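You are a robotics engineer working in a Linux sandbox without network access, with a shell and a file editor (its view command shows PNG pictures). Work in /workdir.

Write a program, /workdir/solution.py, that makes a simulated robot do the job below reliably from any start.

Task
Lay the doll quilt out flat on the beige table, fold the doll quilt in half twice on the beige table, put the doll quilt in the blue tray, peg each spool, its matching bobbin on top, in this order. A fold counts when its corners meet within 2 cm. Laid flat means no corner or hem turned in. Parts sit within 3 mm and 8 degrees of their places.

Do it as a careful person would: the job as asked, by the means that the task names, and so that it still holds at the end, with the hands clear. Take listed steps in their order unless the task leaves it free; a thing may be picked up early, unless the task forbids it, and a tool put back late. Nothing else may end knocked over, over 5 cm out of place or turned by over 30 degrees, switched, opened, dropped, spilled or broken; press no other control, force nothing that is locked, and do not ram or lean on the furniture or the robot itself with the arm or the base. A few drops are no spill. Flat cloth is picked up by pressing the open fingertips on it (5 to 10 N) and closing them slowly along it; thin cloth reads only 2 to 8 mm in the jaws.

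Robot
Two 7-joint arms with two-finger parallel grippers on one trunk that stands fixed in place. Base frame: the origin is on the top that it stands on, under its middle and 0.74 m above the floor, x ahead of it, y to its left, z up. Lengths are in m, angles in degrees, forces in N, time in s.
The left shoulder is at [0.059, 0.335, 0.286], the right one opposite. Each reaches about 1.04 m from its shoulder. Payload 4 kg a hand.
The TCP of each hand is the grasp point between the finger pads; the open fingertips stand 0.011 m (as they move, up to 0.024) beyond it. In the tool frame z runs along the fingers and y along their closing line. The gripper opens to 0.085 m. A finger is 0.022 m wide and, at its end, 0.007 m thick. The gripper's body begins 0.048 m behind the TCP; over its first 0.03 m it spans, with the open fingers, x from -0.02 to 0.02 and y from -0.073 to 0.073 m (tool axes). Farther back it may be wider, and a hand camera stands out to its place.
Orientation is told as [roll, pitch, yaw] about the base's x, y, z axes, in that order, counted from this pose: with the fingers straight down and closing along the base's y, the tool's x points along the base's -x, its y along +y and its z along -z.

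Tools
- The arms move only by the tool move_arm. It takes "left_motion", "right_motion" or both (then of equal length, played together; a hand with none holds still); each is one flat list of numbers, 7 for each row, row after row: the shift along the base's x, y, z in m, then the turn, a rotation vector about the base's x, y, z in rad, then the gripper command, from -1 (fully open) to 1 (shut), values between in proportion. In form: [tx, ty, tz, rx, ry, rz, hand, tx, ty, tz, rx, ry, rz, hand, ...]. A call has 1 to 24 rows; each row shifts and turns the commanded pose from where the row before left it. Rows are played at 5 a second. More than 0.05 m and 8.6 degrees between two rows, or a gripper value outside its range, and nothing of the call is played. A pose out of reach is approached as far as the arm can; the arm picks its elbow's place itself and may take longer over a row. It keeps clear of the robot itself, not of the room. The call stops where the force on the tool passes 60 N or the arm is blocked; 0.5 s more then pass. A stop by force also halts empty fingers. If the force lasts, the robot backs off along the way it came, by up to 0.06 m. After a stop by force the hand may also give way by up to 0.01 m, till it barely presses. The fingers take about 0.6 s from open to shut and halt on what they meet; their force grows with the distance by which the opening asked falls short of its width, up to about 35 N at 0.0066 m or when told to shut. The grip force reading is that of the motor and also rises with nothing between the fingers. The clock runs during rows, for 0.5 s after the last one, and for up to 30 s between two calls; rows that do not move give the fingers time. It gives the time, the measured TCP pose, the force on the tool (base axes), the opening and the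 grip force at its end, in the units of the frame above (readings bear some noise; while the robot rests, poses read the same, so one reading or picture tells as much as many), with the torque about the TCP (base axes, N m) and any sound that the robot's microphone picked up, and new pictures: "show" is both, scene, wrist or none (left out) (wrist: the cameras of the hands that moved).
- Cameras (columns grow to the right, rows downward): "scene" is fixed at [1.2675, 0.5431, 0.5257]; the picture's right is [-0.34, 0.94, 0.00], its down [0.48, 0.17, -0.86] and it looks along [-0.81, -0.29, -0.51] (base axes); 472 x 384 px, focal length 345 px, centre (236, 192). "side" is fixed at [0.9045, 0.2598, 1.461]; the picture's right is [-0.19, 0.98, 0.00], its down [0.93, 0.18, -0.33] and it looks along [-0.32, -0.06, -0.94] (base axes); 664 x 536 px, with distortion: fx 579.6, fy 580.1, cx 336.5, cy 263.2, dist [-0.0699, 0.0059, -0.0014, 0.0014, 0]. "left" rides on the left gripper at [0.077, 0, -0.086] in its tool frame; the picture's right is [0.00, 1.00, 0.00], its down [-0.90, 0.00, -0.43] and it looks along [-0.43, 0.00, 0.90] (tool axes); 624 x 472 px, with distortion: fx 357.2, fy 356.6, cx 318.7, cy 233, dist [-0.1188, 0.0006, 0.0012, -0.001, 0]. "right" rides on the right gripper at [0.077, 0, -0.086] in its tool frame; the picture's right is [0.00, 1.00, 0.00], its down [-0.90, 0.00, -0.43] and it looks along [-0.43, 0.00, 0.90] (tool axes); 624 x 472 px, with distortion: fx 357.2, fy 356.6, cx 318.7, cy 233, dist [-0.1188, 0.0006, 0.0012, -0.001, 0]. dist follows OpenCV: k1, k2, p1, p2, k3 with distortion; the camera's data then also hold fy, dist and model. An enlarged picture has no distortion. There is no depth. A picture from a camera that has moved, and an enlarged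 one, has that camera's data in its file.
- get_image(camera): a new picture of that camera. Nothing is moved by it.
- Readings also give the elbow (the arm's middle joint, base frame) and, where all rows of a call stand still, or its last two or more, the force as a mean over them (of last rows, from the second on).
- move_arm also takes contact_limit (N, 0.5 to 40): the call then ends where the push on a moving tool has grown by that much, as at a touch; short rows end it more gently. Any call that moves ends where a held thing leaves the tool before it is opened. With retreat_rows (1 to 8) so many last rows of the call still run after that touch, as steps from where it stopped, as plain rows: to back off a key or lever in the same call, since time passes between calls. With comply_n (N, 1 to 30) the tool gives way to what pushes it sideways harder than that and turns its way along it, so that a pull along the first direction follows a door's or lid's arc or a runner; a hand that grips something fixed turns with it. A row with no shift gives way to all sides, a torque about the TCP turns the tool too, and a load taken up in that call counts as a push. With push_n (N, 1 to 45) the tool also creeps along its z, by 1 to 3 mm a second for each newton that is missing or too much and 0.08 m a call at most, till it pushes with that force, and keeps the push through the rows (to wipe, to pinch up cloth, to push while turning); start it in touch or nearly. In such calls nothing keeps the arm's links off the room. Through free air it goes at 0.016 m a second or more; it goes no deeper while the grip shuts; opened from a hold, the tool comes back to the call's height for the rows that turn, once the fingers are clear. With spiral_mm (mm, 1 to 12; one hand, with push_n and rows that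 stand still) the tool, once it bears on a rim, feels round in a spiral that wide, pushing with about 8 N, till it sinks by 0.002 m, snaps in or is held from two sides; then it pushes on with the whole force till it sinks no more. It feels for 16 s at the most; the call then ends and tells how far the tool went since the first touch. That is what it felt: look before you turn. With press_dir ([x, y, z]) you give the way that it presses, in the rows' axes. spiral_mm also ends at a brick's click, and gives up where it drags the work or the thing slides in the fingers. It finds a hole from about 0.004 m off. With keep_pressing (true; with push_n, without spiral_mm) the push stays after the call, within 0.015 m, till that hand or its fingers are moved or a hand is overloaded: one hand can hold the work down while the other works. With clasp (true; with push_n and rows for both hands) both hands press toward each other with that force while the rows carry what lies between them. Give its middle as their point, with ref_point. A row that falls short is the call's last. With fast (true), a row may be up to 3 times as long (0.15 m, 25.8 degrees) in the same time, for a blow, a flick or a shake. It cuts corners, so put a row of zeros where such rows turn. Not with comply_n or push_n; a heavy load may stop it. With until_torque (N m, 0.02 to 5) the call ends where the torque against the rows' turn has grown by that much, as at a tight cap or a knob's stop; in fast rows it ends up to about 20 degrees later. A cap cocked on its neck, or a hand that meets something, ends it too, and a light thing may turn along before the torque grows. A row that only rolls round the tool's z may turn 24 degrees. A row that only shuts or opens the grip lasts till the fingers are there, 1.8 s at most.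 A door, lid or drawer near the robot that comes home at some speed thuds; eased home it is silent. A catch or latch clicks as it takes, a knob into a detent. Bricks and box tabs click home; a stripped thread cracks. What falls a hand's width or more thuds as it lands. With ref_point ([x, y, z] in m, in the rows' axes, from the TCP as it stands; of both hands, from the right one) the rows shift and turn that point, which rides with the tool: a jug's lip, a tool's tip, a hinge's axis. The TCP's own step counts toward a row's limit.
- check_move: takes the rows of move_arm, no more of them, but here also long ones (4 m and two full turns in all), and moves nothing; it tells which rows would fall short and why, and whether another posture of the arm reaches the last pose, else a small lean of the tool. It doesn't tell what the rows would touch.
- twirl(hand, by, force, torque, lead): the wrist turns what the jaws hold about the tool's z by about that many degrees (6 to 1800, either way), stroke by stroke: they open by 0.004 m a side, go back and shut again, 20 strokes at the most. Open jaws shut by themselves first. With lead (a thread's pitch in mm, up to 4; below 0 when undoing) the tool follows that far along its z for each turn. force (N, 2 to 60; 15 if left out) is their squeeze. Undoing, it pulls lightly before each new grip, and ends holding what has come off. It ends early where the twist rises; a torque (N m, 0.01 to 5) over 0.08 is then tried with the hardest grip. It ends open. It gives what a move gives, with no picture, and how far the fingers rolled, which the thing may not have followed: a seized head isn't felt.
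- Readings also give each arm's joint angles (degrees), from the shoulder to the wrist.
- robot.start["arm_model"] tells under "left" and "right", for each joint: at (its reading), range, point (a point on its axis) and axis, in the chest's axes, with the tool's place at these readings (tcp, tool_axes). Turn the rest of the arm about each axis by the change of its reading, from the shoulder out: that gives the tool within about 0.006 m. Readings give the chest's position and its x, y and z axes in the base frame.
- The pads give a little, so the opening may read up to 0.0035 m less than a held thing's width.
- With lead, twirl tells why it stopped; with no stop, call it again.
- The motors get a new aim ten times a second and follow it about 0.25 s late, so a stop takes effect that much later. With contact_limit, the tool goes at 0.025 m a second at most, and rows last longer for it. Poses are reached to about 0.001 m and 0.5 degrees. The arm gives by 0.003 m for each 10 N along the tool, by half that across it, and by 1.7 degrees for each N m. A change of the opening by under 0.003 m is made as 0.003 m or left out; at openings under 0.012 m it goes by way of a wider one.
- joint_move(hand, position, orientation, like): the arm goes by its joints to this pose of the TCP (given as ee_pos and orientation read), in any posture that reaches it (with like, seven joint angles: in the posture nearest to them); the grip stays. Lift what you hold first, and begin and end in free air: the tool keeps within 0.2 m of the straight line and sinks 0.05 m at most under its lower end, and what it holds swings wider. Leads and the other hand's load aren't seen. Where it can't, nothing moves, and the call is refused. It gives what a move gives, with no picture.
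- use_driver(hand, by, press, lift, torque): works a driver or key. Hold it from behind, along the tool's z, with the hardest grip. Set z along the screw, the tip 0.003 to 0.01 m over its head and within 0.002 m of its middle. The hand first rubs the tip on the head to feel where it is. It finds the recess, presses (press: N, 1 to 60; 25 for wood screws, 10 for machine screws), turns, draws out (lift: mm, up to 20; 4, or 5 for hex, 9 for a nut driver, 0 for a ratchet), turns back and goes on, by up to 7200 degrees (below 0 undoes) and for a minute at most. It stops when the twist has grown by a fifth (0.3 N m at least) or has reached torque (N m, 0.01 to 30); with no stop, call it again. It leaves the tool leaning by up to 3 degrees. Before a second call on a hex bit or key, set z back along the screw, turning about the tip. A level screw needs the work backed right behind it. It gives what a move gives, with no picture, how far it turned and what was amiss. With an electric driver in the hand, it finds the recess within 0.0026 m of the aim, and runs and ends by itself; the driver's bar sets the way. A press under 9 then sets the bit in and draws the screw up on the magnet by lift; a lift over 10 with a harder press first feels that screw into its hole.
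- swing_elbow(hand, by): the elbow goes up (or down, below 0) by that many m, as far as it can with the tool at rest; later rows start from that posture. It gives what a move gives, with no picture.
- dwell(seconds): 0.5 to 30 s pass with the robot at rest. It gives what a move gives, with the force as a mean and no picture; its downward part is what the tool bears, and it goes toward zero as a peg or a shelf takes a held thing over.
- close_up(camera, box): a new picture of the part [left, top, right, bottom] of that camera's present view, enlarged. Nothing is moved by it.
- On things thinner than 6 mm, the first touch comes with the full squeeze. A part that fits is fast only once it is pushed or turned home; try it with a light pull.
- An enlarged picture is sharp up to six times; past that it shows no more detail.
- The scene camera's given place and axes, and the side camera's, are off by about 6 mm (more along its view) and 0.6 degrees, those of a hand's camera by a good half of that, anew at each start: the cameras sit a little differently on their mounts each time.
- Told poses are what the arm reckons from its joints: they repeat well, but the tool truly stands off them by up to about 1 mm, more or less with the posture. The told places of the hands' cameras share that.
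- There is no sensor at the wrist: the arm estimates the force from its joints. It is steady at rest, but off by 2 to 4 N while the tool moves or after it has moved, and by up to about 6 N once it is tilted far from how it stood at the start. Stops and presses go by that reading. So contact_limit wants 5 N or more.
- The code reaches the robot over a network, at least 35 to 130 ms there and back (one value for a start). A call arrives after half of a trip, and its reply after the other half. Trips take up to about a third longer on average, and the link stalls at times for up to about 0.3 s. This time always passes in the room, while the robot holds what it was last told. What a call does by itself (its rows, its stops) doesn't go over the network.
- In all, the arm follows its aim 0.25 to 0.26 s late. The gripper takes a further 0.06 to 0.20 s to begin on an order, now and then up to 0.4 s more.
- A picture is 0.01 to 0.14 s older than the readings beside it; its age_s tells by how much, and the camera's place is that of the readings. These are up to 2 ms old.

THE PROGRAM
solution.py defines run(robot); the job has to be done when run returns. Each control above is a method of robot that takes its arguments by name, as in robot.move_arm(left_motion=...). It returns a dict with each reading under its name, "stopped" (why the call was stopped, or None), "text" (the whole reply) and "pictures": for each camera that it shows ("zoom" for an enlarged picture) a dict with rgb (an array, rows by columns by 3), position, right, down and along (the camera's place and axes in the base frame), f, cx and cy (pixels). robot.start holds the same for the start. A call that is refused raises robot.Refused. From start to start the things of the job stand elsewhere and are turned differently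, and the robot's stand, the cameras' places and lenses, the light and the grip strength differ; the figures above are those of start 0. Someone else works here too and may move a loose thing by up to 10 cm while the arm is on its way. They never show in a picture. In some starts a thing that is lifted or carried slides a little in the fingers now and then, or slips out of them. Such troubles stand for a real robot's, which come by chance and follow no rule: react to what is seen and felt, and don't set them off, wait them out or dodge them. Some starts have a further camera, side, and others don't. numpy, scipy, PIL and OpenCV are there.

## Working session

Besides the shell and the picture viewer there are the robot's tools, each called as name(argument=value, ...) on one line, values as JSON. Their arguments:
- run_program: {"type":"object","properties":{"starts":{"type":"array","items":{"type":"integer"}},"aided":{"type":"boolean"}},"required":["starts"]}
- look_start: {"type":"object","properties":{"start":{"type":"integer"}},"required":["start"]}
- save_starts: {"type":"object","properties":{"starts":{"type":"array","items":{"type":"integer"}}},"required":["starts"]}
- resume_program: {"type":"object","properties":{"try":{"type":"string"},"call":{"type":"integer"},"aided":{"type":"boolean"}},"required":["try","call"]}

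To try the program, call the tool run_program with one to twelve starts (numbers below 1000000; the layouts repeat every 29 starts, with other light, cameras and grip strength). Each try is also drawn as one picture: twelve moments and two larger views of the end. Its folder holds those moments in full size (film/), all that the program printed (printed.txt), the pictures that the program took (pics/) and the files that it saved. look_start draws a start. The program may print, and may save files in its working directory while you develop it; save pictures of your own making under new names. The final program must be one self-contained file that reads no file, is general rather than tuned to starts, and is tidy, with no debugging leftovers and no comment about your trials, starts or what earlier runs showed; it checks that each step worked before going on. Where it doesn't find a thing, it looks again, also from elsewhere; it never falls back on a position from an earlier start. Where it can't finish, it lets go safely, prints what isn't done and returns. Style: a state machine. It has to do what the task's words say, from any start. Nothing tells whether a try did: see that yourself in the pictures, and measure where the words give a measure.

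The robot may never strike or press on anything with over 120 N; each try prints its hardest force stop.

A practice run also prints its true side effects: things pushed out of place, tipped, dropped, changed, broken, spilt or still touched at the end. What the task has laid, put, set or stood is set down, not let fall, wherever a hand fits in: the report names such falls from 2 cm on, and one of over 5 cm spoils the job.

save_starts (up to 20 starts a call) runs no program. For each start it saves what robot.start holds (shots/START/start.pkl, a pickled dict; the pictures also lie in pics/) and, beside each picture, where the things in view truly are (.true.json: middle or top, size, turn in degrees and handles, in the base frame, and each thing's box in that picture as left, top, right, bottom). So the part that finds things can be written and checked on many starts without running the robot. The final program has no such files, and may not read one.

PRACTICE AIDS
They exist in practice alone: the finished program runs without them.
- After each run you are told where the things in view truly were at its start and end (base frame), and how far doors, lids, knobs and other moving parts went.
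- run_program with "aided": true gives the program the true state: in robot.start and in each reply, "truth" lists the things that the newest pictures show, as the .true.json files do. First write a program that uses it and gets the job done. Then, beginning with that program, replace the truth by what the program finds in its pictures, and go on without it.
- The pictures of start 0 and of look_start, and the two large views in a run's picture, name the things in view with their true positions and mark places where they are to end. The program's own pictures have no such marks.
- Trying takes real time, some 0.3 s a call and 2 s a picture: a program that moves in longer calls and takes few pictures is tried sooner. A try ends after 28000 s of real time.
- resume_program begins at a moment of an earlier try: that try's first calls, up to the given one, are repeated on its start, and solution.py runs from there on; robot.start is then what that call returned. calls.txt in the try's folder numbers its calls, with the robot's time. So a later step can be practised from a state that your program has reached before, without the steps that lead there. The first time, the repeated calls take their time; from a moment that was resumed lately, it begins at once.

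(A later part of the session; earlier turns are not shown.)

```bash
cd /workdir && cat src/f_cloth.py
```

```text
# ---------------------------------------------------------------------------- handling the quilt

@dataclass
class Pinch:
    """Where open fingertips press on the cloth, and how the hand shifts while they close."""
    xy: np.ndarray
    yaw: float
    lean: float
    width: float
    shift: tuple = (0.0, 0.0)


def stance(hand, direction, span):
    """The yaw and lean of one of two hands side by side, the left one toward the direction.

    Hands that are close lean apart, to keep their wrists clear of each other.
    """
    return direction + 180, np.interp(span, [0.13, 0.22], [9.0, 0.0]) * (-1 if hand == "left" else 1)


def pair(middle, z, direction, span, **way):
    """Way points for both hands side by side."""
    ways = {}
    for hand, side in zip(HANDS, (1, -1)):
        yaw, lean = stance(hand, direction, span)
        ways[hand] = dict(p=at(middle + side * span / 2 * along(direction), z), yaw=yaw,
                          tilt="reach" if span > 0.22 or z > 0.26 else leaning(yaw, lean)) | way
    return ways


def by_faces(tip, toward, pitch, gap=0.0, lean=0.0):
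    """The way point of a hand that takes cloth by its two faces.

    The fingers are pitched toward a direction, one of them above the other; tip is the lower one's.
    """
    axes = tool_axes(0.0, pitch * along(toward)) @ tool_axes(0.0).T @ tool_axes(toward + 90, leaning(toward + 90, lean))
    yaw, tilt = attitude(axes)
    return dict(p=tip - axes @ [0, np.sign(pitch) * gap / 2, tip_reach(gap)], yaw=yaw, tilt=tilt, gap=gap)


def all_in_reach(hand, ways):
    return all(in_reach(hand, way["p"], way["yaw"], way["tilt"]) for way in ways)


class QuiltHandler:
    """Looks at, spreads, folds and carries the quilt.

    Cloth is always lifted clear and then drawn over the table as it is lowered, so that it
    comes to lie straight behind the hands. One layer is pinched up from above. Several layers
    would shift on each other that way, so they are slid over the table's front edge and taken
    by their faces.
    """

    HELD_GAP = 0.0009
    OVERHANG = 0.021
    PITCH = 45.0
    SCOOP = ((0.0, -0.027), (0.0, -0.016), (-0.005, -0.008), (-0.007, 0.0), (-0.003, 0.008), (0.002, 0.012))

    def __init__(self, arms, eyes, scene):
        self.arms, self.eyes, self.scene = arms, eyes, scene
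        self.area = None
        self.untouched = False
        self.drawn = np.zeros(2)

    def look(self):
        """Finds the quilt's whole outline from above, with more pictures where one doesn't do."""
        scene = self.scene
        near = self.area.centre if scene.quilt is None else scene.quilt.centre
        spots = [self.area.centre + u * U + v * V for u, v in ((0, 0), (0.27, 0.1), (-0.3, -0.05), (0.27, -0.12))]
        hand = "left" if near @ U > self.area.centre @ U + 0.12 or near @ U < self.area.centre @ U - 0.15 else "right"
        aim, views = near, []
        for _ in range(5):
            self.arms.park(HANDS[hand == "left"])
            offset, height = (0.11, 0.51) if hand == "right" else (0.0, 0.42)
            views.append(self.eyes.look_down(hand, aim - offset * U, height, TABLE_YAW + 180))
            scene.note_furniture(views[-1])
            quilt = find_quilt(views, near, scene)
            if quilt is not None and not len(quilt.hidden):
                scene.quilt, self.untouched = quilt, True
                show(quilt)  #DBG
                return quilt
            if quilt is None:
                hand, near, views = "left", spots[0], []
                spots.append(spots.pop(0))
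            aim = near if quilt is None else 0.7 * quilt.hidden[len(quilt.hidden) // 2] + 0.3 * quilt.centre
        raise Mishap("the whole quilt doesn't show")

    def feasible(self, pinches):
        """Gives each pinch the least lean that its hand can take there; tells whether all have one."""
        obstacles = self.scene.obstacles(cloth=False)
        for hand, pinch in pinches.items():
            for lean in sorted(pinch.lean + np.arange(-30, 31, 2), key=lambda lean: abs(lean - pinch.lean)):
                tilt = leaning(pinch.yaw, lean)
                if (all(in_reach(hand, at(pinch.xy, z), pinch.yaw, tilt) for z in (0.02, 0.12))
                        and clearance(at(pinch.xy, 0.022), tool_axes(pinch.yaw, tilt), pinch.width, obstacles) > 0.005):
                    pinch.lean = lean
                    break
            else:
                return False
        return True

    def touch(self, pinches, quilt):
        """Sets the open fingertips on the cloth, after a closer look at each spot."""
        arms, self.untouched = self.arms, False
        ways = {h: [dict(p=at(p.xy, 0.10), yaw=p.yaw, tilt=leaning(p.yaw, p.lean), gap=p.width)] for h, p in pinches.items()}
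        if len(pinches) == 2:
            apart = pinches["left"].xy - pinches["right"].xy
            aside = unit(apart) * max(0.32 - norm(apart), 0.0) / 2
            for hand, side in zip(HANDS, (1, -1)):
                ways[hand].insert(0, dict(ways[hand][0], p=at(pinches[hand].xy + side * aside, 0.17)))
        else:
            (hand, only), = pinches.items()
            arms.park(HANDS[hand == "left"])
            ways[hand].insert(0, dict(ways[hand][0], p=at(only.xy, 0.17)))
        arms.move(ways)
        for hand, pinch in pinches.items():
            if norm(arms.pos(hand) - at(pinch.xy, 0.10)) > 0.006:
                raise Mishap("the %s hand doesn't get to the quilt" % hand)
            if quilt is None: continue  #DBG
            drift = quilt.drift(self.eyes.look(hand), pinch.xy)
            if drift is not None:
                pinch.xy = pinch.xy + drift
            elif not quilt.still_at(self.eyes.last, pinch.xy):
                raise Mishap("the quilt has moved")
        arms.move({h: [dict(p=at(p.xy, 0.036), yaw=p.yaw, tilt=leaning(p.yaw, p.lean))] for h, p in pinches.items()})
        arms.move({h: [dict(p=at(p.xy, 0.005))] for h, p in pinches.items()}, step=0.005, contact_limit=6)
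        mark('touch', arms)  #DBG

    def pinch(self, pinches, quilt, push=7):
        """Presses the open fingertips on the cloth and closes them along it."""
        arms = self.arms
        self.touch(pinches, quilt)
        arms.play({h: [[*np.divide(p.shift, 4), 0, 0, 0, 0, grip] for grip in np.linspace(arms.grip[h], 1, 5)[1:]]
                   + [[0, 0, 0, 0, 0, 0, 1]] for h, p in pinches.items()}, push_n=push)
        mark('closed', arms)  #DBG
        self.check_grip(pinches)

    def check_grip(self, hands):
        for hand in hands:
            if self.arms.gap(hand) < self.HELD_GAP:
                raise Mishap("the %s hand has no cloth" % hand)

    def carry(self, pairs, step=0.045):
        self.arms.move({h: [ways[h] for ways in pairs] for h in HANDS}, step=step)
        mark('carried', self.arms)  #DBG
        self.check_grip(HANDS)

    def held_pair(self):
        """The middle between the hands, and the direction and distance from the right one to the left."""
        left, right = (self.arms.pos(h)[:2] for h in HANDS)
        return (left + right) / 2, heading(left - right), norm(left - right)

    def release(self, hands, gap):
        """Opens the fingers and draws them out of the cloth, the two hands away from each other."""
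        arms = self.arms
        arms.set_gap(hands, gap)
        out = {h: arms.pos(h) - 0.05 * arms.axes(h)[:, 2] for h in hands}
        ways = {h: [dict(p=p), dict(p=at(p, max(p[2], 0.13)))] for h, p in out.items()}
        if len(hands) == 2:
            middle, direction, span = self.held_pair()
            for hand, way in pair(middle, 0.2, direction, max(span, 0.32)).items():
                ways[hand].append(dict(p=way["p"], tilt="reach"))
        while arms.move(ways, may_stop=True) and "left the tool" in arms.read["stopped"]:
            pass
        mark('released', arms)  #DBG

    def put_down(self):
        """After a mishap, lowers whatever cloth is still held onto the work area and lets go."""
        arms, area = self.arms, self.area
        shut = [h for h in HANDS if arms.grip[h] > 0.99]
        if any(arms.gap(h) >= self.HELD_GAP and arms.pos(h)[2] > 0.06 for h in shut):
            middle, direction, span = self.held_pair()
            high = 0.39
            path = [(area.centre + 0.06 * V, high), (area.centre + 0.03 * V, 0.2), (area.centre - 0.1 * V, 0.05)]
            if len(shut) == 2:
                pairs = [pair(middle, high, direction, span)] + [pair(xy, z, area.angle, span) for xy, z in path]
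                ways = {h: [ways[h] for ways in pairs] for h in HANDS}
            else:
                ways = {h: [dict(p=at(xy, z), tilt="reach") for xy, z in [(arms.pos(h), high)] + path] for h in shut}
            arms.move(ways, may_stop=True)
            self.scene.quilt = None
        if shut:
            self.release(shut, 0.04)

    def drape(self, quilt, skip):
        """Lifts the quilt by a corner, or the likeliest thing to one, and draws it out along its diagonal."""
        arms, hand = self.arms, "left"
        merit = (np.minimum(quilt.turn, 90) / 90 + quilt.is_hem + 4 * np.linalg.norm(quilt.outline - quilt.centre, axis=1))
        choices = []
        for i in np.argsort(-merit):
            if len(choices) <= skip and all(norm(quilt.outline[i] - c.xy) > 0.05 for c in choices):
                inward = quilt.inward_at(i)
                options = [Pinch(quilt.outline[i] + 0.05 * inward, heading(inward) + turn, 0.0, 0.05) for turn in (0, 180)]
                choices += [p for p in options if self.feasible({hand: p})][:1]
        if not choices:
            raise Mishap("no edge of the quilt is in reach")
        log('DRAPE', skip, round(choices[-1].xy @ U, 3), round(choices[-1].xy @ V, 3))  #DBG
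        self.pinch({hand: choices[-1]}, quilt)
        forward = -unit(self.area.axes.sum(0))
        ways = [dict(p=at(self.area.centre + d * forward, z), yaw=heading(forward) - 90, tilt="reach")
                for d, z in ((-0.28, 0.48), (-0.23, 0.34), (0.12, 0.07), (0.21, 0.04))]
        arms.go(hand, dict(p=at(arms.pos(hand), 0.12)), dict(p=at((arms.pos(hand)[:2] + quilt.centre) / 2, 0.36), tilt="reach"), ways[0])
        mark('hanging', arms)  #DBG
        self.check_grip([hand])
        arms.go(hand, *ways[1:], step=0.035)
        self.release([hand], 0.05)
        self.scene.quilt, self.drawn = None, forward
        return True

    def edge_pinches(self, edge, inset, depth, width):
        """A pinch across an edge near each of its ends, or None if the hands can't get there."""
        for give in ((0, 0), (0.025, 0), (0, 0.025), (0.05, 0), (0, 0.05)):
            spots = edge.spots(inset + give[0], inset + give[1])
            if abs(wrap(heading(spots[0] - spots[1]) - TABLE_YAW - 35)) > 90:
                spots.reverse()
            apart = spots[0] - spots[1]
            pinches = {h: Pinch(xy + depth * edge.inward, *stance(h, heading(apart), norm(apart)), width, width / 2 * edge.inward)
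                       for h, xy in zip(HANDS, spots)}
            if norm(apart) > 0.18 and self.feasible(pinches):
                return pinches
        return None

    def spread(self, quilt, edges, turn_over=False):
        """Lifts the quilt by the best of these edges, pulls that taut and lays it down square.

        The best is a long hem that trailed when the quilt was last laid down.
        """
        def merit(edge, pinches):
            return min(norm(pinches["left"].xy - pinches["right"].xy), 0.28) + 0.14 * edge.hem + 0.03 * edge.inward @ self.drawn

        grasps = [(edge, pinches) for edge in edges for pinches in [self.edge_pinches(edge, 0.024, 0.034, 0.05)] if pinches]
        if not grasps:
            return False
        edge, pinches = max(grasps, key=lambda grasp: merit(*grasp))
        log('SPREAD', round(edge.length, 3), round(edge.hem, 2), [(round(p.xy @ U, 3), round(p.xy @ V, 3), p.lean) for p in pinches.values()])  #DBG
        self.pinch(pinches, quilt)
        arms, area = self.arms, self.area
        middle, direction, span = self.held_pair()
        forward = np.sign(edge.inward @ across(along(direction))) * (1 if turn_over else -1) * area.axes[1]
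        centre = area.centre + np.clip((middle - quilt.centre) @ along(direction), -0.03, 0.03) * area.axes[0]
        arms.move({h: [dict(p=at(arms.pos(h), 0.12))] for h in HANDS})
        self.carry([pair((middle + quilt.centre) / 2, 0.3, direction, span),
                    pair(centre - 0.08 * forward, 0.39, (direction + area.angle) / 2, span),
                    pair(centre - 0.16 * forward, 0.39, area.angle, span)])
        taut = pair(centre - 0.16 * forward, 0.39, area.angle, max(span, 0.37))
        arms.move({h: [dict(p=taut[h]["p"])] for h in HANDS}, step=0.004, contact_limit=5)
        log('stretch', round(span, 3), round(self.held_pair()[2], 3))  #DBG
        self.check_grip(HANDS)
        span = max(span, self.held_pair()[2] - 0.008)
        self.carry([pair(centre + d * forward, z, area.angle, span) for d, z in
                    ((-0.21, 0.35), (-0.18, 0.29), (0.03, 0.10), (0.145, 0.07), (0.11, 0.033))], step=0.03)
        if not turn_over:
            arms.move({h: [dict(p=at(arms.pos(h), 0.015))] for h in HANDS}, step=0.005, contact_limit=5)
            arms.play({h: [[*(0.045 * forward + outward * 0.004 * area.axes[0]) / 4, 0, 0, 0, 0, grip]
                           for grip in np.linspace(1, grip_command(0.05), 5)[1:]] for h, outward in zip(HANDS, (1, -1))}, push_n=5)
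        self.release(HANDS, 0.05)
        self.scene.quilt, self.drawn = None, forward
        return True

    def wipe_out(self, quilt):
        """Turns out a corner that lies over: the shut fingertips slide under it, lift it over and press it down."""
        arms, flap = self.arms, quilt.corner_gaps.max()
        corner = quilt.corners[quilt.corner_gaps.argmax()]
        inward = unit(quilt.centre - corner)
        for hand, turn in product(HANDS[::-1], (0, 180)):
            spot = Pinch(corner + 0.011 * inward, heading(inward) + turn, 0.0, 0.0)
            if self.feasible({hand: spot}) and abs(spot.lean) < 5:
                break
        else:
            return False
        log('WIPE', hand, turn, quilt.corner_gaps.round(3))  #DBG
        arc = [(2 * flap + 0.02, 0.03), (2 * flap + 0.02, 0.003), (1.8 * flap, 0.003), (1.5 * flap, 0.55 * flap),
               (flap, 0.7 * flap), (-0.008, 0.55 * flap)]
        ways = [dict(p=at(spot.xy + d * inward, z + tip_reach(0.0))) for d, z in arc]
        self.untouched = False
        arms.park(HANDS[hand == "left"])
        arms.travel(hand, ways[0]["p"], spot.yaw, leaning(spot.yaw, spot.lean), gap=0.0)
        arms.go(hand, *ways[1:], step=0.006)
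        arms.go(hand, dict(p=at(arms.pos(hand), 0.01)), step=0.005, contact_limit=5)
        mark('wiped', arms)  #DBG
        arms.go(hand, dict(p=at(arms.pos(hand), 0.1)))
        return True

    def smooth(self, quilt):
        """Presses on a whole hem and drags the quilt by it, which draws out the rucks behind."""
        arms, area = self.arms, self.area
        hems = [edge for edge in quilt.edges if edge.hem > 0.85 and edge.length > 0.29 and abs(edge.inward @ area.axes[1]) > 0.8]
        drags = []
        for edge in hems:
            spots = self.edge_pinches(edge, 0.035, 0.024, 0.02)
            forward = -np.sign(edge.inward @ area.axes[1]) * area.axes[1]
            lead = (edge.points.mean(0) - area.centre) @ forward
            if spots and lead < QUILT_SIDE / 2 + 0.03:
                drags.append((np.ptp(edge.depths) + 0.2 * lead, edge, spots, forward, lead))
        if not drags:
            return False
        _, edge, spots, forward, lead = min(drags, key=lambda drag: drag[0])
        log('SMOOTH', round(lead, 3), forward @ V)  #DBG
        self.touch(spots, quilt)
        middle, _, span = self.held_pair()
        aside = (middle - area.centre) @ area.axes[0] - np.clip((edge.points.mean(0) - area.centre) @ area.axes[0], -0.03, 0.03)
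        goal = area.centre + (max(QUILT_SIDE / 2, lead + np.clip(0.5 * (1 - quilt.share), 0.045, 0.09)) - 0.024) * forward + aside * area.axes[0]
        arms.play({h: [[*(way["p"] - arms.pos(h))[:2] / 7, 0, 0, 0, 0, arms.grip[h]]] * 7
                   for h, way in pair(goal, 0.0, area.angle, span + 0.008).items()}, push_n=5)
        self.release(HANDS, 0.02)
        self.scene.quilt = None
        return True

    @property
    def lane(self):
        """How far along the table the folded quilt's middle has to lie to pass by the tray."""
        return max(float((self.scene.tray.rim(0.01) @ U).max()) + QUILT_SIDE / 4 + 0.035, 0.3)

    def first_fold_pinches(self, quilt):
        """A pinch at either end of the quilt's middle line across the table, or None if the hands can't get there."""
        ends = quilt.corners.reshape(2, 2, 2).mean(1)
        direction = heading(ends[0] - ends[1])
        pinches = {h: Pinch(end - side * 0.0165 * along(direction), direction, 0.0, 0.05) for h, end, side in zip(HANDS, ends, (1, -1))}
        return pinches if self.feasible(pinches) else None

    def fold_once(self, quilt):
        """Lifts the flat quilt along its middle and lays the two halves down on each other, square to the front edge."""
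        self.pinch(self.first_fold_pinches(quilt), quilt)
        middle, direction, span = self.held_pair()
        goal, angle = (self.lane - 0.07) * U + (FRONT_EDGE + QUILT_SIDE / 2 + 0.04) * V, heading(V)
        self.carry([pair(middle, 0.05, direction, span, yaw=direction), pair(middle + 0.04 * U, 0.2, direction, span, yaw=direction)]
                   + [pair(goal + behind * U, z, angle, span, yaw=angle) for behind, z in
                      PAR.get('path1', ((0.21, 0.20), (0.18, 0.15), (0.07, 0.05), (0.03, 0.035), (0.0, 0.035)))], step=0.03)
        self.release(HANDS, 0.05)
        self.scene.quilt = None

    def press_on(self, quilt, spot):
        """Sets the right hand's open fingertips on the folded quilt; gives the spot as a closer look found it."""
        pinch = Pinch(spot, quilt.box.angle + 90, 0.0, FULL_GAP)
        if not self.feasible({"right": pinch}):
            raise Mishap("the right hand can't get onto the quilt")
        self.touch({"right": pinch}, quilt)
        return pinch.xy

    def slide(self, shift, turn=0.0):
        """Slides all layers together under the pressing fingertips, then lifts the hand off."""
        arms, count = self.arms, 2 + int(max(norm(shift) / 0.012, abs(turn) / 3))
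        arms.play({"right": [[*shift / count, 0, 0, 0, np.radians(turn) / count, -1]] * count}, push_n=5)
        mark('slid', arms)  #DBG
        arms.go("right", dict(p=at(arms.pos("right"), 0.1)))

    def lined_up(self, quilt):
        """Whether the folded quilt lies in the lane, square to the front edge."""
        box = quilt.box
        return abs(box.angle - TABLE_YAW) < 5 and -0.025 < box.centre @ U - self.lane < 0.03

    def line_up(self, quilt):
        box = quilt.box
        spot = self.press_on(quilt, box.centre)
        self.slide((self.lane - spot @ U) * U, TABLE_YAW - box.angle)

    def take_front_end(self, quilt, aside):
        """Slides the folded quilt's front end over the table's edge and takes it by its faces, so far aside of its middle.

        Gives the fingertips' place, the hand's sideways lean, and the quilt's corners once it is slid.
        """
        arms, corners, inward = self.arms, quilt.corners, quilt.box.axes[1]
        end = corners[2:].mean(0)
        spot = end + 0.075 * inward
        found = self.press_on(quilt, spot)
        shift = inward * (FRONT_EDGE - self.OVERHANG - (end + found - spot) @ V) / (inward @ V)
        self.slide(shift)
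        drift = quilt.drift(self.eyes.look("right"), spot, shift + found - spot)
        if drift is None:
            raise Mishap("the quilt didn't slide along")
        moved = shift + found - spot + drift
        edge = ((end + moved) @ U + aside) * U + FRONT_EDGE * V

        def way(inside, z, gap=FULL_GAP):
            return by_faces(at(edge + (inside - 0.008 * np.sin(np.radians(lean))) * V, z), heading(V), self.PITCH, gap, lean)

        for lean in range(0, 31, 3):
            under = [way(-0.055, 0.04), way(-0.05, 0.0), way(-0.03, -0.028), way(-0.012, -0.028)]
            if all_in_reach("right", under):
                break
        log('TAKE lean', lean, 'lane', round(self.lane, 3), 'edge u', round(edge @ U, 3), 'end v', round((end + moved) @ V, 4))  #DBG
        try:
            arms.go("right", *under)
            mark('under', arms)  #DBG
            arms.go("right", *[way(*place) for place in self.SCOOP], step=0.005)
        except Mishap:
            arms.go("right", way(-0.05, -0.01), way(-0.055, 0.06), may_stop=True)
            raise
        arms.go("right", *[way(*self.SCOOP[-1], gap) for gap in (0.07, 0.055, 0.04, 0.028, 0.016, 0.008, 0.0, 0.0)])
        mark('shut', arms)  #DBG
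        self.check_grip(["right"])
        return arms.pos("right") + tip_reach(0.0) * arms.axes("right")[:, 2], lean, corners + moved

    def swing(self, ways, step=0.025):
        self.arms.go("right", *ways, step=step)
        mark('swung', self.arms)  #DBG
        self.check_grip(["right"])

    def draw_out(self, tip, toward, pitch, rise=0.006):
        """Raises the upper finger and draws the lower one out from under the end of the cloth."""
        arms, away = self.arms, -np.sign(pitch) * along(toward)
        arms.go("right", *[by_faces(tip, toward, pitch, gap) for gap in (0.014, 0.026, 0.026)])
        mark('open', arms)  #DBG
        arms.go("right", *[by_faces(tip + at(d * away, z), toward, pitch, 0.026) for d, z in ((0.028, rise), (0.04, 0.07))], step=0.015)
        mark('out', arms)  #DBG
        self.scene.quilt = None

    def fold_twice(self, quilt):
        """Turns the strip's front half over like a page, its open corner onto the far one.

        The cloth is kept slack and hangs straight below the hand; pulled taut, its sides would sag.
        """
        start, lean, corners = self.take_front_end(quilt, PAR.get('aside', 0.012))
        far, near, inward = corners[0], corners[3], quilt.box.axes[1]
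        goal = start[:2] + far - near - 2 * ((start[:2] - near) @ inward) * inward + PAR.get('o2', 0.0) * V
        log('TURN far', (far @ np.c_[U, V]).round(4), 'near', (near @ np.c_[U, V]).round(4), 'goal', (goal[:2] @ np.c_[U, V]).round(4))  #DBG
        page = PAR.get('page', ((0.1, 0.055, 35), (0.25, 0.1, 20), (0.45, 0.145, 5), (0.56, 0.148, -5), (0.68, 0.125, -15), (0.8, 0.088, -25),
                (0.9, 0.052, -35), (0.96, 0.028, -45), (1.0, 0.018, -45)))
        ways = [by_faces(at(start[:2] + share * (goal - start[:2]), z), heading(V), pitch, lean=lean * (1 - share)) for share, z, pitch in page]
        if PAR.get('snap'):  #DBG
            for w in ways: self.swing([w]); snap('turn', 0.14)  #DBG
        else:  #DBG
         self.swing(ways)
        self.draw_out(at(goal, page[-1][1]), heading(V), page[-1][2])

    def stow(self, quilt):
        """Lifts the packet by its second fold and draws it down into the tray, square with the walls."""
        tray, length = self.scene.tray, QUILT_SIDE / 2 - self.OVERHANG
        square = (tray.angle - TABLE_YAW + 45) % 90 - 45
        path = PAR.get('path3', ((0.095, 0.215, 30), (0.095, 0.165, 30), (0.065, 0.14, 30), (0.02, 0.11, 30), (-0.025, 0.075, 30), (-0.055, 0.05, 30), (-0.072, 0.034, 25)))
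        for toward in TABLE_YAW + square + np.array([180, 90, 270]):
            lay = [by_faces(at(tray.centre + behind * along(toward), z), toward, pitch) for behind, z, pitch in path]
            if all_in_reach("right", lay):
                break
        else:
            raise Mishap("the tray is out of reach")
        start, lean, _ = self.take_front_end(quilt, 0.0)
        tail = start[:2] + length * V
        self.swing([by_faces(at(tail - length * np.cos(angle) * V, start[2] + (length + 0.01) * np.sin(angle)), heading(V),
                             min(90 - np.degrees(angle), self.PITCH), lean=lean) for angle in np.radians([20, 40, 60, 75])]
                   + [by_faces(at(tail - 0.02 * V, 0.222), heading(V), 0)], step=0.03)
        self.swing([by_faces(at((tail + tray.centre) / 2, 0.22), (heading(V) + toward) / 2, 10), lay[0]], step=0.035)
        if PAR.get('snap'):  #DBG
            for w in lay[1:]: self.swing([w]); snap('lay', 0.14)  #DBG
        else:  #DBG
         self.swing(lay[1:])
        behind, z, pitch = path[-1]
        self.draw_out(at(tray.centre + behind * along(toward), z), toward, pitch, rise=0.03)
```

```bash
cd /workdir && cat src/d_quilt.py src/e_scene.py; cat dev/dbg.py; cat dev/r_f2.py; cat dev/r_all.py; cat dev/build.sh
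```

```text
# ---------------------------------------------------------------------------- the quilt's shape

QUILT_SIDE, QUILT_TOP = 0.335, 0.003
OUTLINE_STEP = 0.002
CORNER_GAP = 0.011
PATCH_HUE_GAP = 6.0


@dataclass
class Edge:
    """A nearly straight stretch of the outline, running counterclockwise, and the share of it that is hem."""
    points: np.ndarray
    hem: float

    @property
    def length(self):
        return norm(self.points[-1] - self.points[0])

    @property
    def inward(self):
        return across(unit(self.points[-1] - self.points[0]))

    @property
    def depths(self):
        """How far inside the straight line between its ends each of its points lies."""
        return (self.points - self.points[0]) @ self.inward

    def spots(self, first, last):
        """Its points so far from its first end and so far from its last."""
        walked = (self.points - self.points[0]) @ -across(self.inward)
        return [self.points[abs(walked - distance).argmin()] for distance in (first, self.length - last)]


class Quilt:
    """The quilt as seen from above: its outline, which parts of that are hem, and its long edges."""

    def __init__(self, plan, mask, binding):
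        self.plan, self.mask, self.binding = plan, mask, binding
        self.area = mask.sum() * plan.step**2
        self.share = self.area / QUILT_SIDE**2
        self.centre = plan.points[mask][:, :2].mean(0)
        contours, _ = cv2.findContours(mask.astype(np.uint8), cv2.RETR_EXTERNAL, cv2.CHAIN_APPROX_NONE)
        rim = ndimage.gaussian_filter1d(plan.xy(max(contours, key=len)[::-1, 0]), 1.5, axis=0, mode="wrap")
        walked = np.r_[0, np.cumsum(np.linalg.norm(np.diff(rim, axis=0), axis=1))]
        self.outline = np.stack([np.interp(np.arange(0, walked[-1], OUTLINE_STEP), walked, c) for c in rim.T], 1)
        ahead, behind = (self.direction(*span) for span in ((0, 8), (-8, 0)))
        self.turn = np.degrees(np.angle(ahead / behind))
        inward = self.direction(-3, 3) * 1j
        self.inward = np.c_[inward.real, inward.imag]
        self.hidden = self.outline[~self.probe(plan.seen, -0.007)]
        bound = np.sum([self.probe(binding, depth) for depth in np.arange(0.001, 0.0075, 0.001)], 0) > 1
        self.is_hem = ndimage.median_filter(bound & self.probe(plan.seen, -0.007), 7, mode="wrap")
        self.edges = self.straight_edges()

    def direction(self, start, end):
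        """The outline's direction between two offsets from each of its points, as complex numbers."""
        chord = (np.roll(self.outline, -end, 0) - np.roll(self.outline, -start, 0)) @ [1, 1j] + 1e-9
        return chord / abs(chord)

    def probe(self, mask, depth):
        return sample(mask.astype(np.float32), self.plan.pixel(self.outline + depth * self.inward)) > 0.5

    def inward_at(self, index):
        """The direction from a point of the outline toward the bulk of the cloth near it."""
        near = self.plan.points[self.mask][:, :2] - self.outline[index]
        return unit(near[np.linalg.norm(near, axis=1) < 0.045].mean(0))

    def covers(self, xy):
        return sample(self.mask.astype(np.float32), self.plan.pixel(xy)) > 0.5

    def straight_edges(self):
        """The long edges that run between the bends of its convex hull."""
        count = len(self.outline)
        hull = cv2.approxPolyDP(cv2.convexHull(self.outline.astype(np.float32)), 0.006, True)[:, 0]
        bends = np.sort(cKDTree(self.outline).query(hull)[1])
        runs = [np.arange(first, first + (last - first) % count + 1) % count
                for step in (1, 2, 3) for first, last in zip(bends, np.roll(bends, -step))]
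        edges = [Edge(self.outline[run], self.is_hem[run].mean()) for run in runs]
        return [edge for edge in edges if edge.length > 0.22 and edge.depths.min() > -0.018]

    @property
    def box(self):
        """The least rectangle round it, its first axis the one nearer to the table's length."""
        middle, size, angle = cv2.minAreaRect(self.outline.astype(np.float32) * 1000)
        turns = int(np.round((TABLE_YAW - angle) / 90))
        return Rect(np.array(middle) / 1000, angle + 90 * turns, tuple(np.roll(size, turns) / 1000))

    @property
    def corners(self):
        """Where its sides, drawn on straight, meet near each corner of its box; counterclockwise."""
        box, corners = self.box, []
        for signs in np.array([[1, 1], [-1, 1], [-1, -1], [1, -1]]):
            inset = np.array(box.size) / 2 - signs * ((self.outline - box.centre) @ box.axes.T)
            sides = [inset[(inset[:, k] < 0.03) & (abs(inset[:, 1 - k] - 0.06) < 0.022), k] for k in (0, 1)]
            inset = [np.median(side) if len(side) else 0.03 for side in sides]
            corners.append(box.centre + signs * (np.array(box.size) / 2 - inset) @ box.axes)
        return np.array(corners)

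    @property
    def corner_gaps(self):
        """By how much the cloth falls short of each corner."""
        return np.where(self.covers(self.corners), 0.0, cKDTree(self.outline).query(self.corners)[0])

    @property
    def spread_out(self):
        """Whether all four hems lie out at their full length."""
        sides = np.linalg.norm(self.corners - np.roll(self.corners, 1, 0), axis=1)
        return bool(sides.min() > QUILT_SIDE - 0.013 and self.is_hem.mean() > 0.93 and self.share > 0.945)

    @property
    def flat(self):
        return self.spread_out and self.corner_gaps.max() < CORNER_GAP

    def folded(self, times):
        """Whether it is a full rectangle of the size that so many even folds leave."""
        long, short = sorted(self.box.size, reverse=True)
        half = QUILT_SIDE / 2
        longest, shortest = (QUILT_SIDE + 0.014, half + 0.009) if times == 1 else (half + PAR.get('tol', 0.018), half + 0.009)
        return bool(longest - 0.03 < long < longest and half - 0.014 < short < shortest and self.area > 0.88 * long * short)

    def drift(self, view, xy, slid=(0.0, 0.0)):
        """How far the cloth round xy lies from where this plan has it once it is slid so far, by a closer view.

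        None if the view doesn't show the same cloth there.
        """
        close = view.plan(xy + slid, 0.05, QUILT_TOP, 0.001)
        before = sample(self.plan.rgb, self.plan.pixel(View.grid(xy, 0.064, QUILT_TOP, 0.001)))
        before, now = (cv2.GaussianBlur(chroma(rgb), (0, 0), 1.5) for rgb in (before, close.rgb))
        seen = morph(close.seen, cv2.MORPH_ERODE, 3)
        misfit = cv2.matchTemplate(before, now, cv2.TM_SQDIFF, mask=seen.astype(np.uint8)) / max(seen.sum(), 1)
        misfit = cv2.resize(misfit, None, fx=5, fy=5, interpolation=cv2.INTER_CUBIC)
        least, _, pixel, _ = cv2.minMaxLoc(misfit)
        drift = ((misfit.shape[0] - 1) / 2 - np.array(pixel)) * 0.0002
        log('drift', drift.round(4), round(least / now[seen].var(0).sum(), 2))  #DBG
        return drift if least < 0.45 * now[seen].var(0).sum() and abs(drift).max() < 0.013 else None

    def still_at(self, view, xy):
        """Whether a closer view has cloth and bare table round xy about where this plan has."""
        close = view.plan(xy, 0.05, QUILT_TOP, 0.002)
        return (cloth_like(close.rgb) == self.covers(close.points))[close.seen].mean() > 0.6


def cloth_like(rgb):
    return np.linalg.norm(chroma(rgb) - chroma(TABLE_RGB), axis=-1) > 0.03


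def find_quilt(views, near, scene):
    """The quilt in a plan pieced together from these views, or None."""
    points = View.grid(near, 0.4, QUILT_TOP, 0.001)
    plan = Plan(points, np.zeros(points.shape, np.float32), np.zeros(points.shape[:2], bool), 0.001)
    other = np.zeros_like(plan.seen)
    for view in views:
        new = view.sees(points) & ~plan.seen
        rgb = view.colours(points)
        plan.rgb[new] = rgb[new]
        plan.seen |= new
        other[new] = scene.shows_things(view, points[new], cv2.GaussianBlur(rgb, (0, 0), 1.5)[new])
    rgb = cv2.GaussianBlur(plan.rgb, (0, 0), 1.0)
    h, s, _ = hsv(rgb)
    usable = morph(plan.seen, cv2.MORPH_ERODE, 2) & on_table(points, 0.004) & ~other
    binding = (abs(wrap(h + 13)) < 9.5) & (s > 0.38) & usable
    cloth = ndimage.binary_fill_holes(morph(cloth_like(rgb) & usable, cv2.MORPH_CLOSE, 2))
    labels, count = ndimage.label(morph(cloth, cv2.MORPH_OPEN, 2))
    votes = np.bincount(labels[binding], minlength=count + 2)[1:]
    if votes.max() < 150:
        return None
    return Quilt(plan, morph(labels == 1 + votes.argmax(), cv2.MORPH_ERODE, 2), binding)


# ---------------------------------------------------------------------------- the scene

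class Scene:
    """Where things were last seen."""

    def __init__(self):
        self.tray = self.stand = self.board = self.quilt = None
        self.parts = {}
        self.pegged = {}
        self.seen_from = {}

    def note_furniture(self, view):
        """Takes over the places that a view shows, where things have moved or it shows them better."""
        for name, find in (("tray", find_tray), ("stand", find_stand), ("board", find_board)):
            old, new = getattr(self, name), find(view)
            if new is None:
                continue
            distance = norm(view.origin - at(new.centre, 0.0))
            if old is not None:
                new.angle = old.angle + (new.angle - old.angle + 90) % 180 - 90
            if old is None or distance < self.seen_from[name] + 0.02 or norm(new.centre - old.centre) > 0.015:
                log(name, new.centre.round(4), new.angle, true_rect(dict(tray='blue tray', stand='peg stand', board='')[name]))  #DBG
                setattr(self, name, new)
                self.seen_from[name] = distance

    def shows_things(self, view, points, rgb):
        """Which of these points on the table have the stand, the board or the tray before them."""
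        covered = np.zeros(len(points), bool)
        for rect, top in ((self.stand, STAND_TOP), (self.board, BOARD_TOP), (self.tray, TRAY_RIM)):
            if rect is not None:
                raised = view.origin + (points - view.origin) * (1 - top / view.origin[2])
                within = np.minimum(rect.distance(points), rect.distance(raised)) < 0.01
                if rect is self.tray:
                    blue, hue = within & tray_blue(rgb), hsv(rgb)[0]
                    if blue.any():
                        blue &= hue < np.percentile(hue[blue], 30) + PATCH_HUE_GAP
                    within &= blue | (rect.distance(raised) > -0.012)
                covered |= within
        return covered

    def obstacles(self, without=None, cloth=True):
        """Points on everything that a hand has to keep clear of."""
        points = [part.body() for key, part in self.parts.items() if key != without]
        if self.tray is not None:
            points.append([at(xy, z) for xy in self.tray.rim(0.006) for z in (TRAY_RIM, TRAY_RIM / 2)])
        if self.board is not None:
            rim = Rect(self.board.centre, self.board.angle, np.add(BOARD_SIZE, 0.012))
            points.append([at(xy, BOARD_TOP - 0.002) for xy in rim.grid(0.006)])
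        if self.stand is not None:
            points.append([at(xy, STAND_TOP) for xy in self.stand.grid(0.006)])
            for index, xy in enumerate(peg_places(self.stand)):
                points.append([at(xy, z) for z in np.arange(PEG_TOP + 0.004, 0, -0.005)])
                if index in self.pegged.values():
                    points.append(Part("spool", None, at(xy, PEG_TOP - 0.006)).body())
        if cloth and self.quilt is not None:
            points.append([at(xy, 0.015) for xy in self.quilt.outline[::3]])
        return np.vstack([np.zeros((0, 3))] + [np.reshape(p, (-1, 3)) for p in points])

    def work_area(self):
        """A free square of the quilt's size on the table, as near as may be to where both hands reach best."""
        best = (SHOULDER["left"][:2] + SHOULDER["right"][:2]) / 2 + 0.38 * U - 0.14 * V
        fixed = np.vstack([rect.rim(0.01) for rect in (self.tray, self.stand, self.board) if rect is not None])

        def cost(area):
            room = Rect(area.centre, area.angle, (QUILT_SIDE, QUILT_SIDE + 0.06)).distance(fixed).min()
            return norm(area.centre - best) + 0.003 * abs(area.angle - TABLE_YAW) - 2 * min(room, 0.035) - 6 * min(room, 0.01)

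        return min((Rect(best + u * U + v * V, TABLE_YAW + turn, (QUILT_SIDE, QUILT_SIDE))
                    for u in np.arange(-0.06, 0.081, 0.005) for v in np.arange(-0.04, 0.161, 0.02)
                    for turn in (0, -10, 10, -20, 20)), key=cost)


import pickle, time, traceback
PAR = {}
_LOG = open('log.txt', 'w'); _S = dict(n=0, truth=None, t=0, t0=time.time(), hard=0, calls=0)
def log(*a): print('%6.1f' % _S['t'], *a, file=_LOG, flush=True)
def keep(view, hand):
    _S['n'] += 1; name = 'v%03d_%s' % (_S['n'], hand)
    pic = dict(view.picture); ok, png = cv2.imencode('.png', pic.pop('rgb')[..., ::-1]); open(name + '.png', 'wb').write(png.tobytes())
    pickle.dump((pic, view.tcp, view.tool, view.gap, view.mount, view.cast, _S['truth']), open(name + '.pkl', 'wb'))
    log('   pic', name)
def T(name):
    return (_S.get('all') or {}).get(name)
def true_top(key):
    t = T(key[0] + (' quilting spool' if key[1] == 'spool' else ' bobbin'))
    return t and (t['centre'][:2], t['foot_top_z'], t['tilt'])
def true_rect(name):
    t = T(name); return t and (t['centre'][:2], t['yaw'])
def true_over(self, part):
    if not _S.get('all'): return None
    s = T('peg stand'); t = true_top((part.colour, part.kind))
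    pegs = peg_places(Rect(np.array(s['centre'][:2]), s['yaw'], STAND_SIZE))
    return min((np.round((np.array(t[0]) - p) * 1000, 1) for p in pegs), key=norm), t[1:]
def qtruth():
    q = T('doll quilt')
    if not q: return ''
    C = np.array(q['own_corners']); D = np.linalg.norm(C[:, None] - C[None], axis=-1)
    uv = [(int(round(c[:2] @ U * 1000)), int(round(c[:2] @ V * 1000)), int(round(c[2] * 1000))) for c in C]
    pairs = min(max(D[0, 1], D[2, 3]), max(D[0, 3], D[1, 2]))
    return 'Q %s open %.2f top %.3f pair %.0f all %.0f' % (uv, q['lies_open'], q['top_z'], pairs * 1000, D.max() * 1000)
def mark(tag, arms):
    if _S.get('state') in (State.FOLD_ONCE, State.FOLD_TWICE, State.STOW) and T('doll quilt'):
        return log('  ', tag, 'gaps', [arms.gap(h) for h in HANDS], 'R', (arms.pos('right')[:2] @ np.c_[U, V] * 1000).round().tolist(), round(arms.pos('right')[2] * 1000), qtruth())
    log('  ', tag, 'gaps', [arms.gap(h) for h in HANDS], 'Fz', [arms.read[h + '_ft_force'][2] for h in HANDS], qtruth())
def enter(state):
    a = _S['job'].arms; _S['state'] = state
    log('== %s  real %.0f calls %d' % (state.name, time.time() - _S['t0'], _S['calls']), 'j3', [a.joints(h)[2] for h in HANDS], 'elbow v %.3f' % (np.array(a.read['left_elbow'][:2]) @ V))
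    job = _S['job']; q = job.scene.quilt
    pickle.dump((state.name, job.eyes.mounts, job.eyes.cast, {k: (vars(v) if hasattr(v, '__dict__') else v) for k, v in vars(job.scene).items() if k in ('tray', 'stand', 'board')},
                 {k: vars(v) for k, v in job.scene.parts.items()}, job.scene.pegged, job.cloth.area and vars(job.cloth.area), job.arms.grip), open('state_%03d.pkl' % _S['calls'], 'wb'))
    if PAR.get('stop') and PAR['stop'](state): raise StopIteration
def show(q):
    if q is None: return log('quilt None')
    log('quilt area %.3f flat %s box %s %.1f' % (q.area / QUILT_SIDE**2, q.flat, np.round(q.box.size, 4), q.box.angle),
        'hem %.2f' % q.is_hem.mean(), qtruth())
    P = q.plan; im = np.ascontiguousarray(P.rgb[..., ::-1].clip(0, 255).astype(np.uint8))
    px = lambda p: tuple(np.round(P.pixel(p)).astype(int).tolist())
    for p in q.outline: cv2.circle(im, px(p), 0, (0, 0, 0), -1)
    for p in q.outline[q.is_hem]: cv2.circle(im, px(p), 1, (0, 255, 0), -1)
    for e in q.edges: cv2.line(im, px(e.points[0]), px(e.points[-1]), (255, 0, 0), 1)
    for c in (T('doll quilt') or {}).get('own_corners', []): cv2.drawMarker(im, px(np.array(c)), (0, 0, 255), 0, 9, 2)
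    c = np.array(px(q.centre)).clip(260, im.shape[0] - 260)
    cv2.imwrite('q%03d.jpg' % _S['n'], im[c[1] - 260:c[1] + 260, c[0] - 260:c[0] + 260][::-1])
class Spy:
    def __init__(s, robot):
        s._r = robot; s.start = robot.start; s.Refused = robot.Refused; s.seen(robot.start)
    def seen(s, r):
        _S['t'] = r.get('time_s', _S['t'])
        if r.get('truth'):
            _S['truth'] = r['truth']; _S.setdefault('all', {}).update({t['name']: t for t in r['truth']})
    def __getattr__(s, name):
        def call(**k):
            r = getattr(s._r, name)(**k); s.seen(r); _S['calls'] += 1
            if 'left_elbow' in r and np.array(r['left_elbow'][:2]) @ V > 0.225: log('   ELBOW v %.3f' % (np.array(r['left_elbow'][:2]) @ V), r['left_ee_pos'], r['left_joint angles'])
            if r.get('stopped') and 'as much as was asked' not in r['stopped'] or 0: log('   STOP', r['stopped'][:150])
            return r
        return call
def start_no():
    import os, re
    m = re.search(r'start(\d+)', os.getcwd()); return int(m.group(1)) if m else -1
def go(robot, state=None, setup=None):
    job = _S['job'] = Job(Spy(robot))
    try:
        if setup: setup(job)
        job.run(*([state] if state else []))
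    except StopIteration: log('STOPPED by harness')
    except Exception: log(traceback.format_exc()); print(traceback.format_exc()[-600:])
    log('END real %.0f calls %d' % (time.time() - _S['t0'], _S['calls']), qtruth())
def restore(job, path):
    import glob
    name, mounts, cast, rects, parts, pegged, area, grip = pickle.load(open(glob.glob(path)[0], 'rb'))
    job.eyes.mounts, job.eyes.cast = mounts, cast
    for k, v in rects.items(): setattr(job.scene, k, v and Rect(**v))
    job.scene.parts = {k: Part(**v) for k, v in parts.items()}; job.scene.pegged = pegged
    job.cloth.area = area and Rect(**area); job.arms.grip = grip; job.scene.seen_from = {k: 0.45 for k in rects}
    return State[name]
def corners():
    return np.array(T('doll quilt')['own_corners'])[:, :2]
def run_no():
    import os, re
    m = re.search(r'(\d+)_start', os.getcwd()); return int(m.group(1)) if m else -1
def snap(tag, half=0.16):
    job = _S['job']; r = job.robot._r; P = _S.get('scenecam') or _S.setdefault('scenecam', r.get_image(camera='scene')['pictures']['scene'])
    c = np.array(T("doll quilt")["centre"]); c[2] = min(job.arms.pos(h)[2] for h in HANDS); c[2] = max(c[2] / 2, 0.02)
    d = c - np.array(P['position']); z = d @ P['along']; x, y = P['cx'] + P['f'] * (d @ P['right']) / z, P['cy'] + P['f'] * (d @ P['down']) / z; w = P['f'] * half / z
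    im = r.close_up(camera='scene', box=[int(x - w), int(y - w * 0.8), int(x + w), int(y + w * 0.8)])['pictures']['zoom']['rgb']
    _S['snaps'] = _S.get('snaps', 0) + 1; cv2.imwrite('s%02d_%s.jpg' % (_S['snaps'], tag), im[..., ::-1])
def rel(tag):
    a = _S['job'].arms; C = np.array(T('doll quilt')['own_corners']); L, R = a.pos('left'), a.pos('right')
    s = unit((L - R)[:2]); f = -across(s); m = (L + R) / 2
    D = np.linalg.norm(C[:, None] - C[None], axis=-1).max()
    log('REL %-8s' % tag, [(int((c - m)[:2] @ f * 1000), int((c - m)[:2] @ s * 1000), int(c[2] * 1000)) for c in C], 'all %.0f' % (D * 1000), 'top %.0f' % (T('doll quilt')['top_z'] * 1000), 'gaps', a.gap('left'), a.gap('right'))
def zoom(tag, hand, p, half=0.03):
    job = _S['job']; v = _S.get('zv' + hand)
    if v is None or norm(v.tcp - job.arms.pos(hand)) > 0.01: v = _S['zv' + hand] = job.eyes.look(hand)
    c = v.pixels(np.array(p)); w = half / norm(p - v.origin) * v.focal[0]
    im = job.robot._r.close_up(camera=hand, box=[int(max(c[0] - w, 0)), int(max(c[1] - w * 0.75, 0)), int(min(c[0] + w, 623)), int(min(c[1] + w * 0.75, 471))])['pictures']['zoom']['rgb']
    _S['snaps'] = _S.get('snaps', 0) + 1; cv2.imwrite('s%02d_%s.jpg' % (_S['snaps'], tag), im[..., ::-1])
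def resume(robot, name):
    job = _S['job'] = Job(Spy(robot)); _S['state'] = State.FOLD_TWICE
    run, call = name.split('@'); return job, restore(job, '/workdir/runs/%s/state_%03d.pkl' % (run, int(call)))
AFTER1 = {18: '053_start18@75', 23: '053_start23@88', 4: '053_start4@107', 5: '053_start5@107', 13: '053_start13@108', 7: '053_start7@125', 6: '053_start6@152', 3: '053_start3@155', 9: '053_start9@173'}

def run(robot):
    TRIES.update({State.FLATTEN: 0, State.FOLD_ONCE: 2, State.FOLD_TWICE: 3, State.STOW: 3, State.PEG: 0})
    PAR.update(tol=0.03, snap=1, aside=-0.002,
       page=((0.1, 0.045, 25), (0.25, 0.085, 10), (0.45, 0.14, -5), (0.56, 0.148, -20), (0.68, 0.127, -30), (0.8, 0.09, -35), (0.9, 0.053, -40), (0.96, 0.028, -45), (1.0, 0.018, -45)),
       path3=((0.145, 0.215, 30), (0.145, 0.168, 30), (0.10, 0.158, 30), (0.05, 0.135, 35), (0.005, 0.10, 35), (-0.03, 0.068, 35), (-0.055, 0.046, 30), (-0.068, 0.034, 25)))
    name = {23: '064_start23/state_011'}[start_no()]
    go(robot, State.FOLD_TWICE, lambda job: restore(job, '/workdir/runs/%s.pkl' % name))

def run(robot):
    TRIES.update({State.FLATTEN: 20, State.FOLD_ONCE: 2, State.FOLD_TWICE: 2, State.STOW: 2, State.PEG: 0})
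    PAR.update(tol=0.03, o2=(0.003, 0.007)[start_no() % 2])
    go(robot)
#!/bin/bash
# build.sh [harness]  -> solution.py ; "final" strips the debug lines
cd /workdir
if [ "$1" = final ]; then cat src/*.py | grep -v '#DBG' > solution.py
else cat src/*.py dev/dbg.py dev/$1.py > solution.py; fi
python3 -m py_compile solution.py && python3 -m pyflakes solution.py 2>/dev/null | head
```

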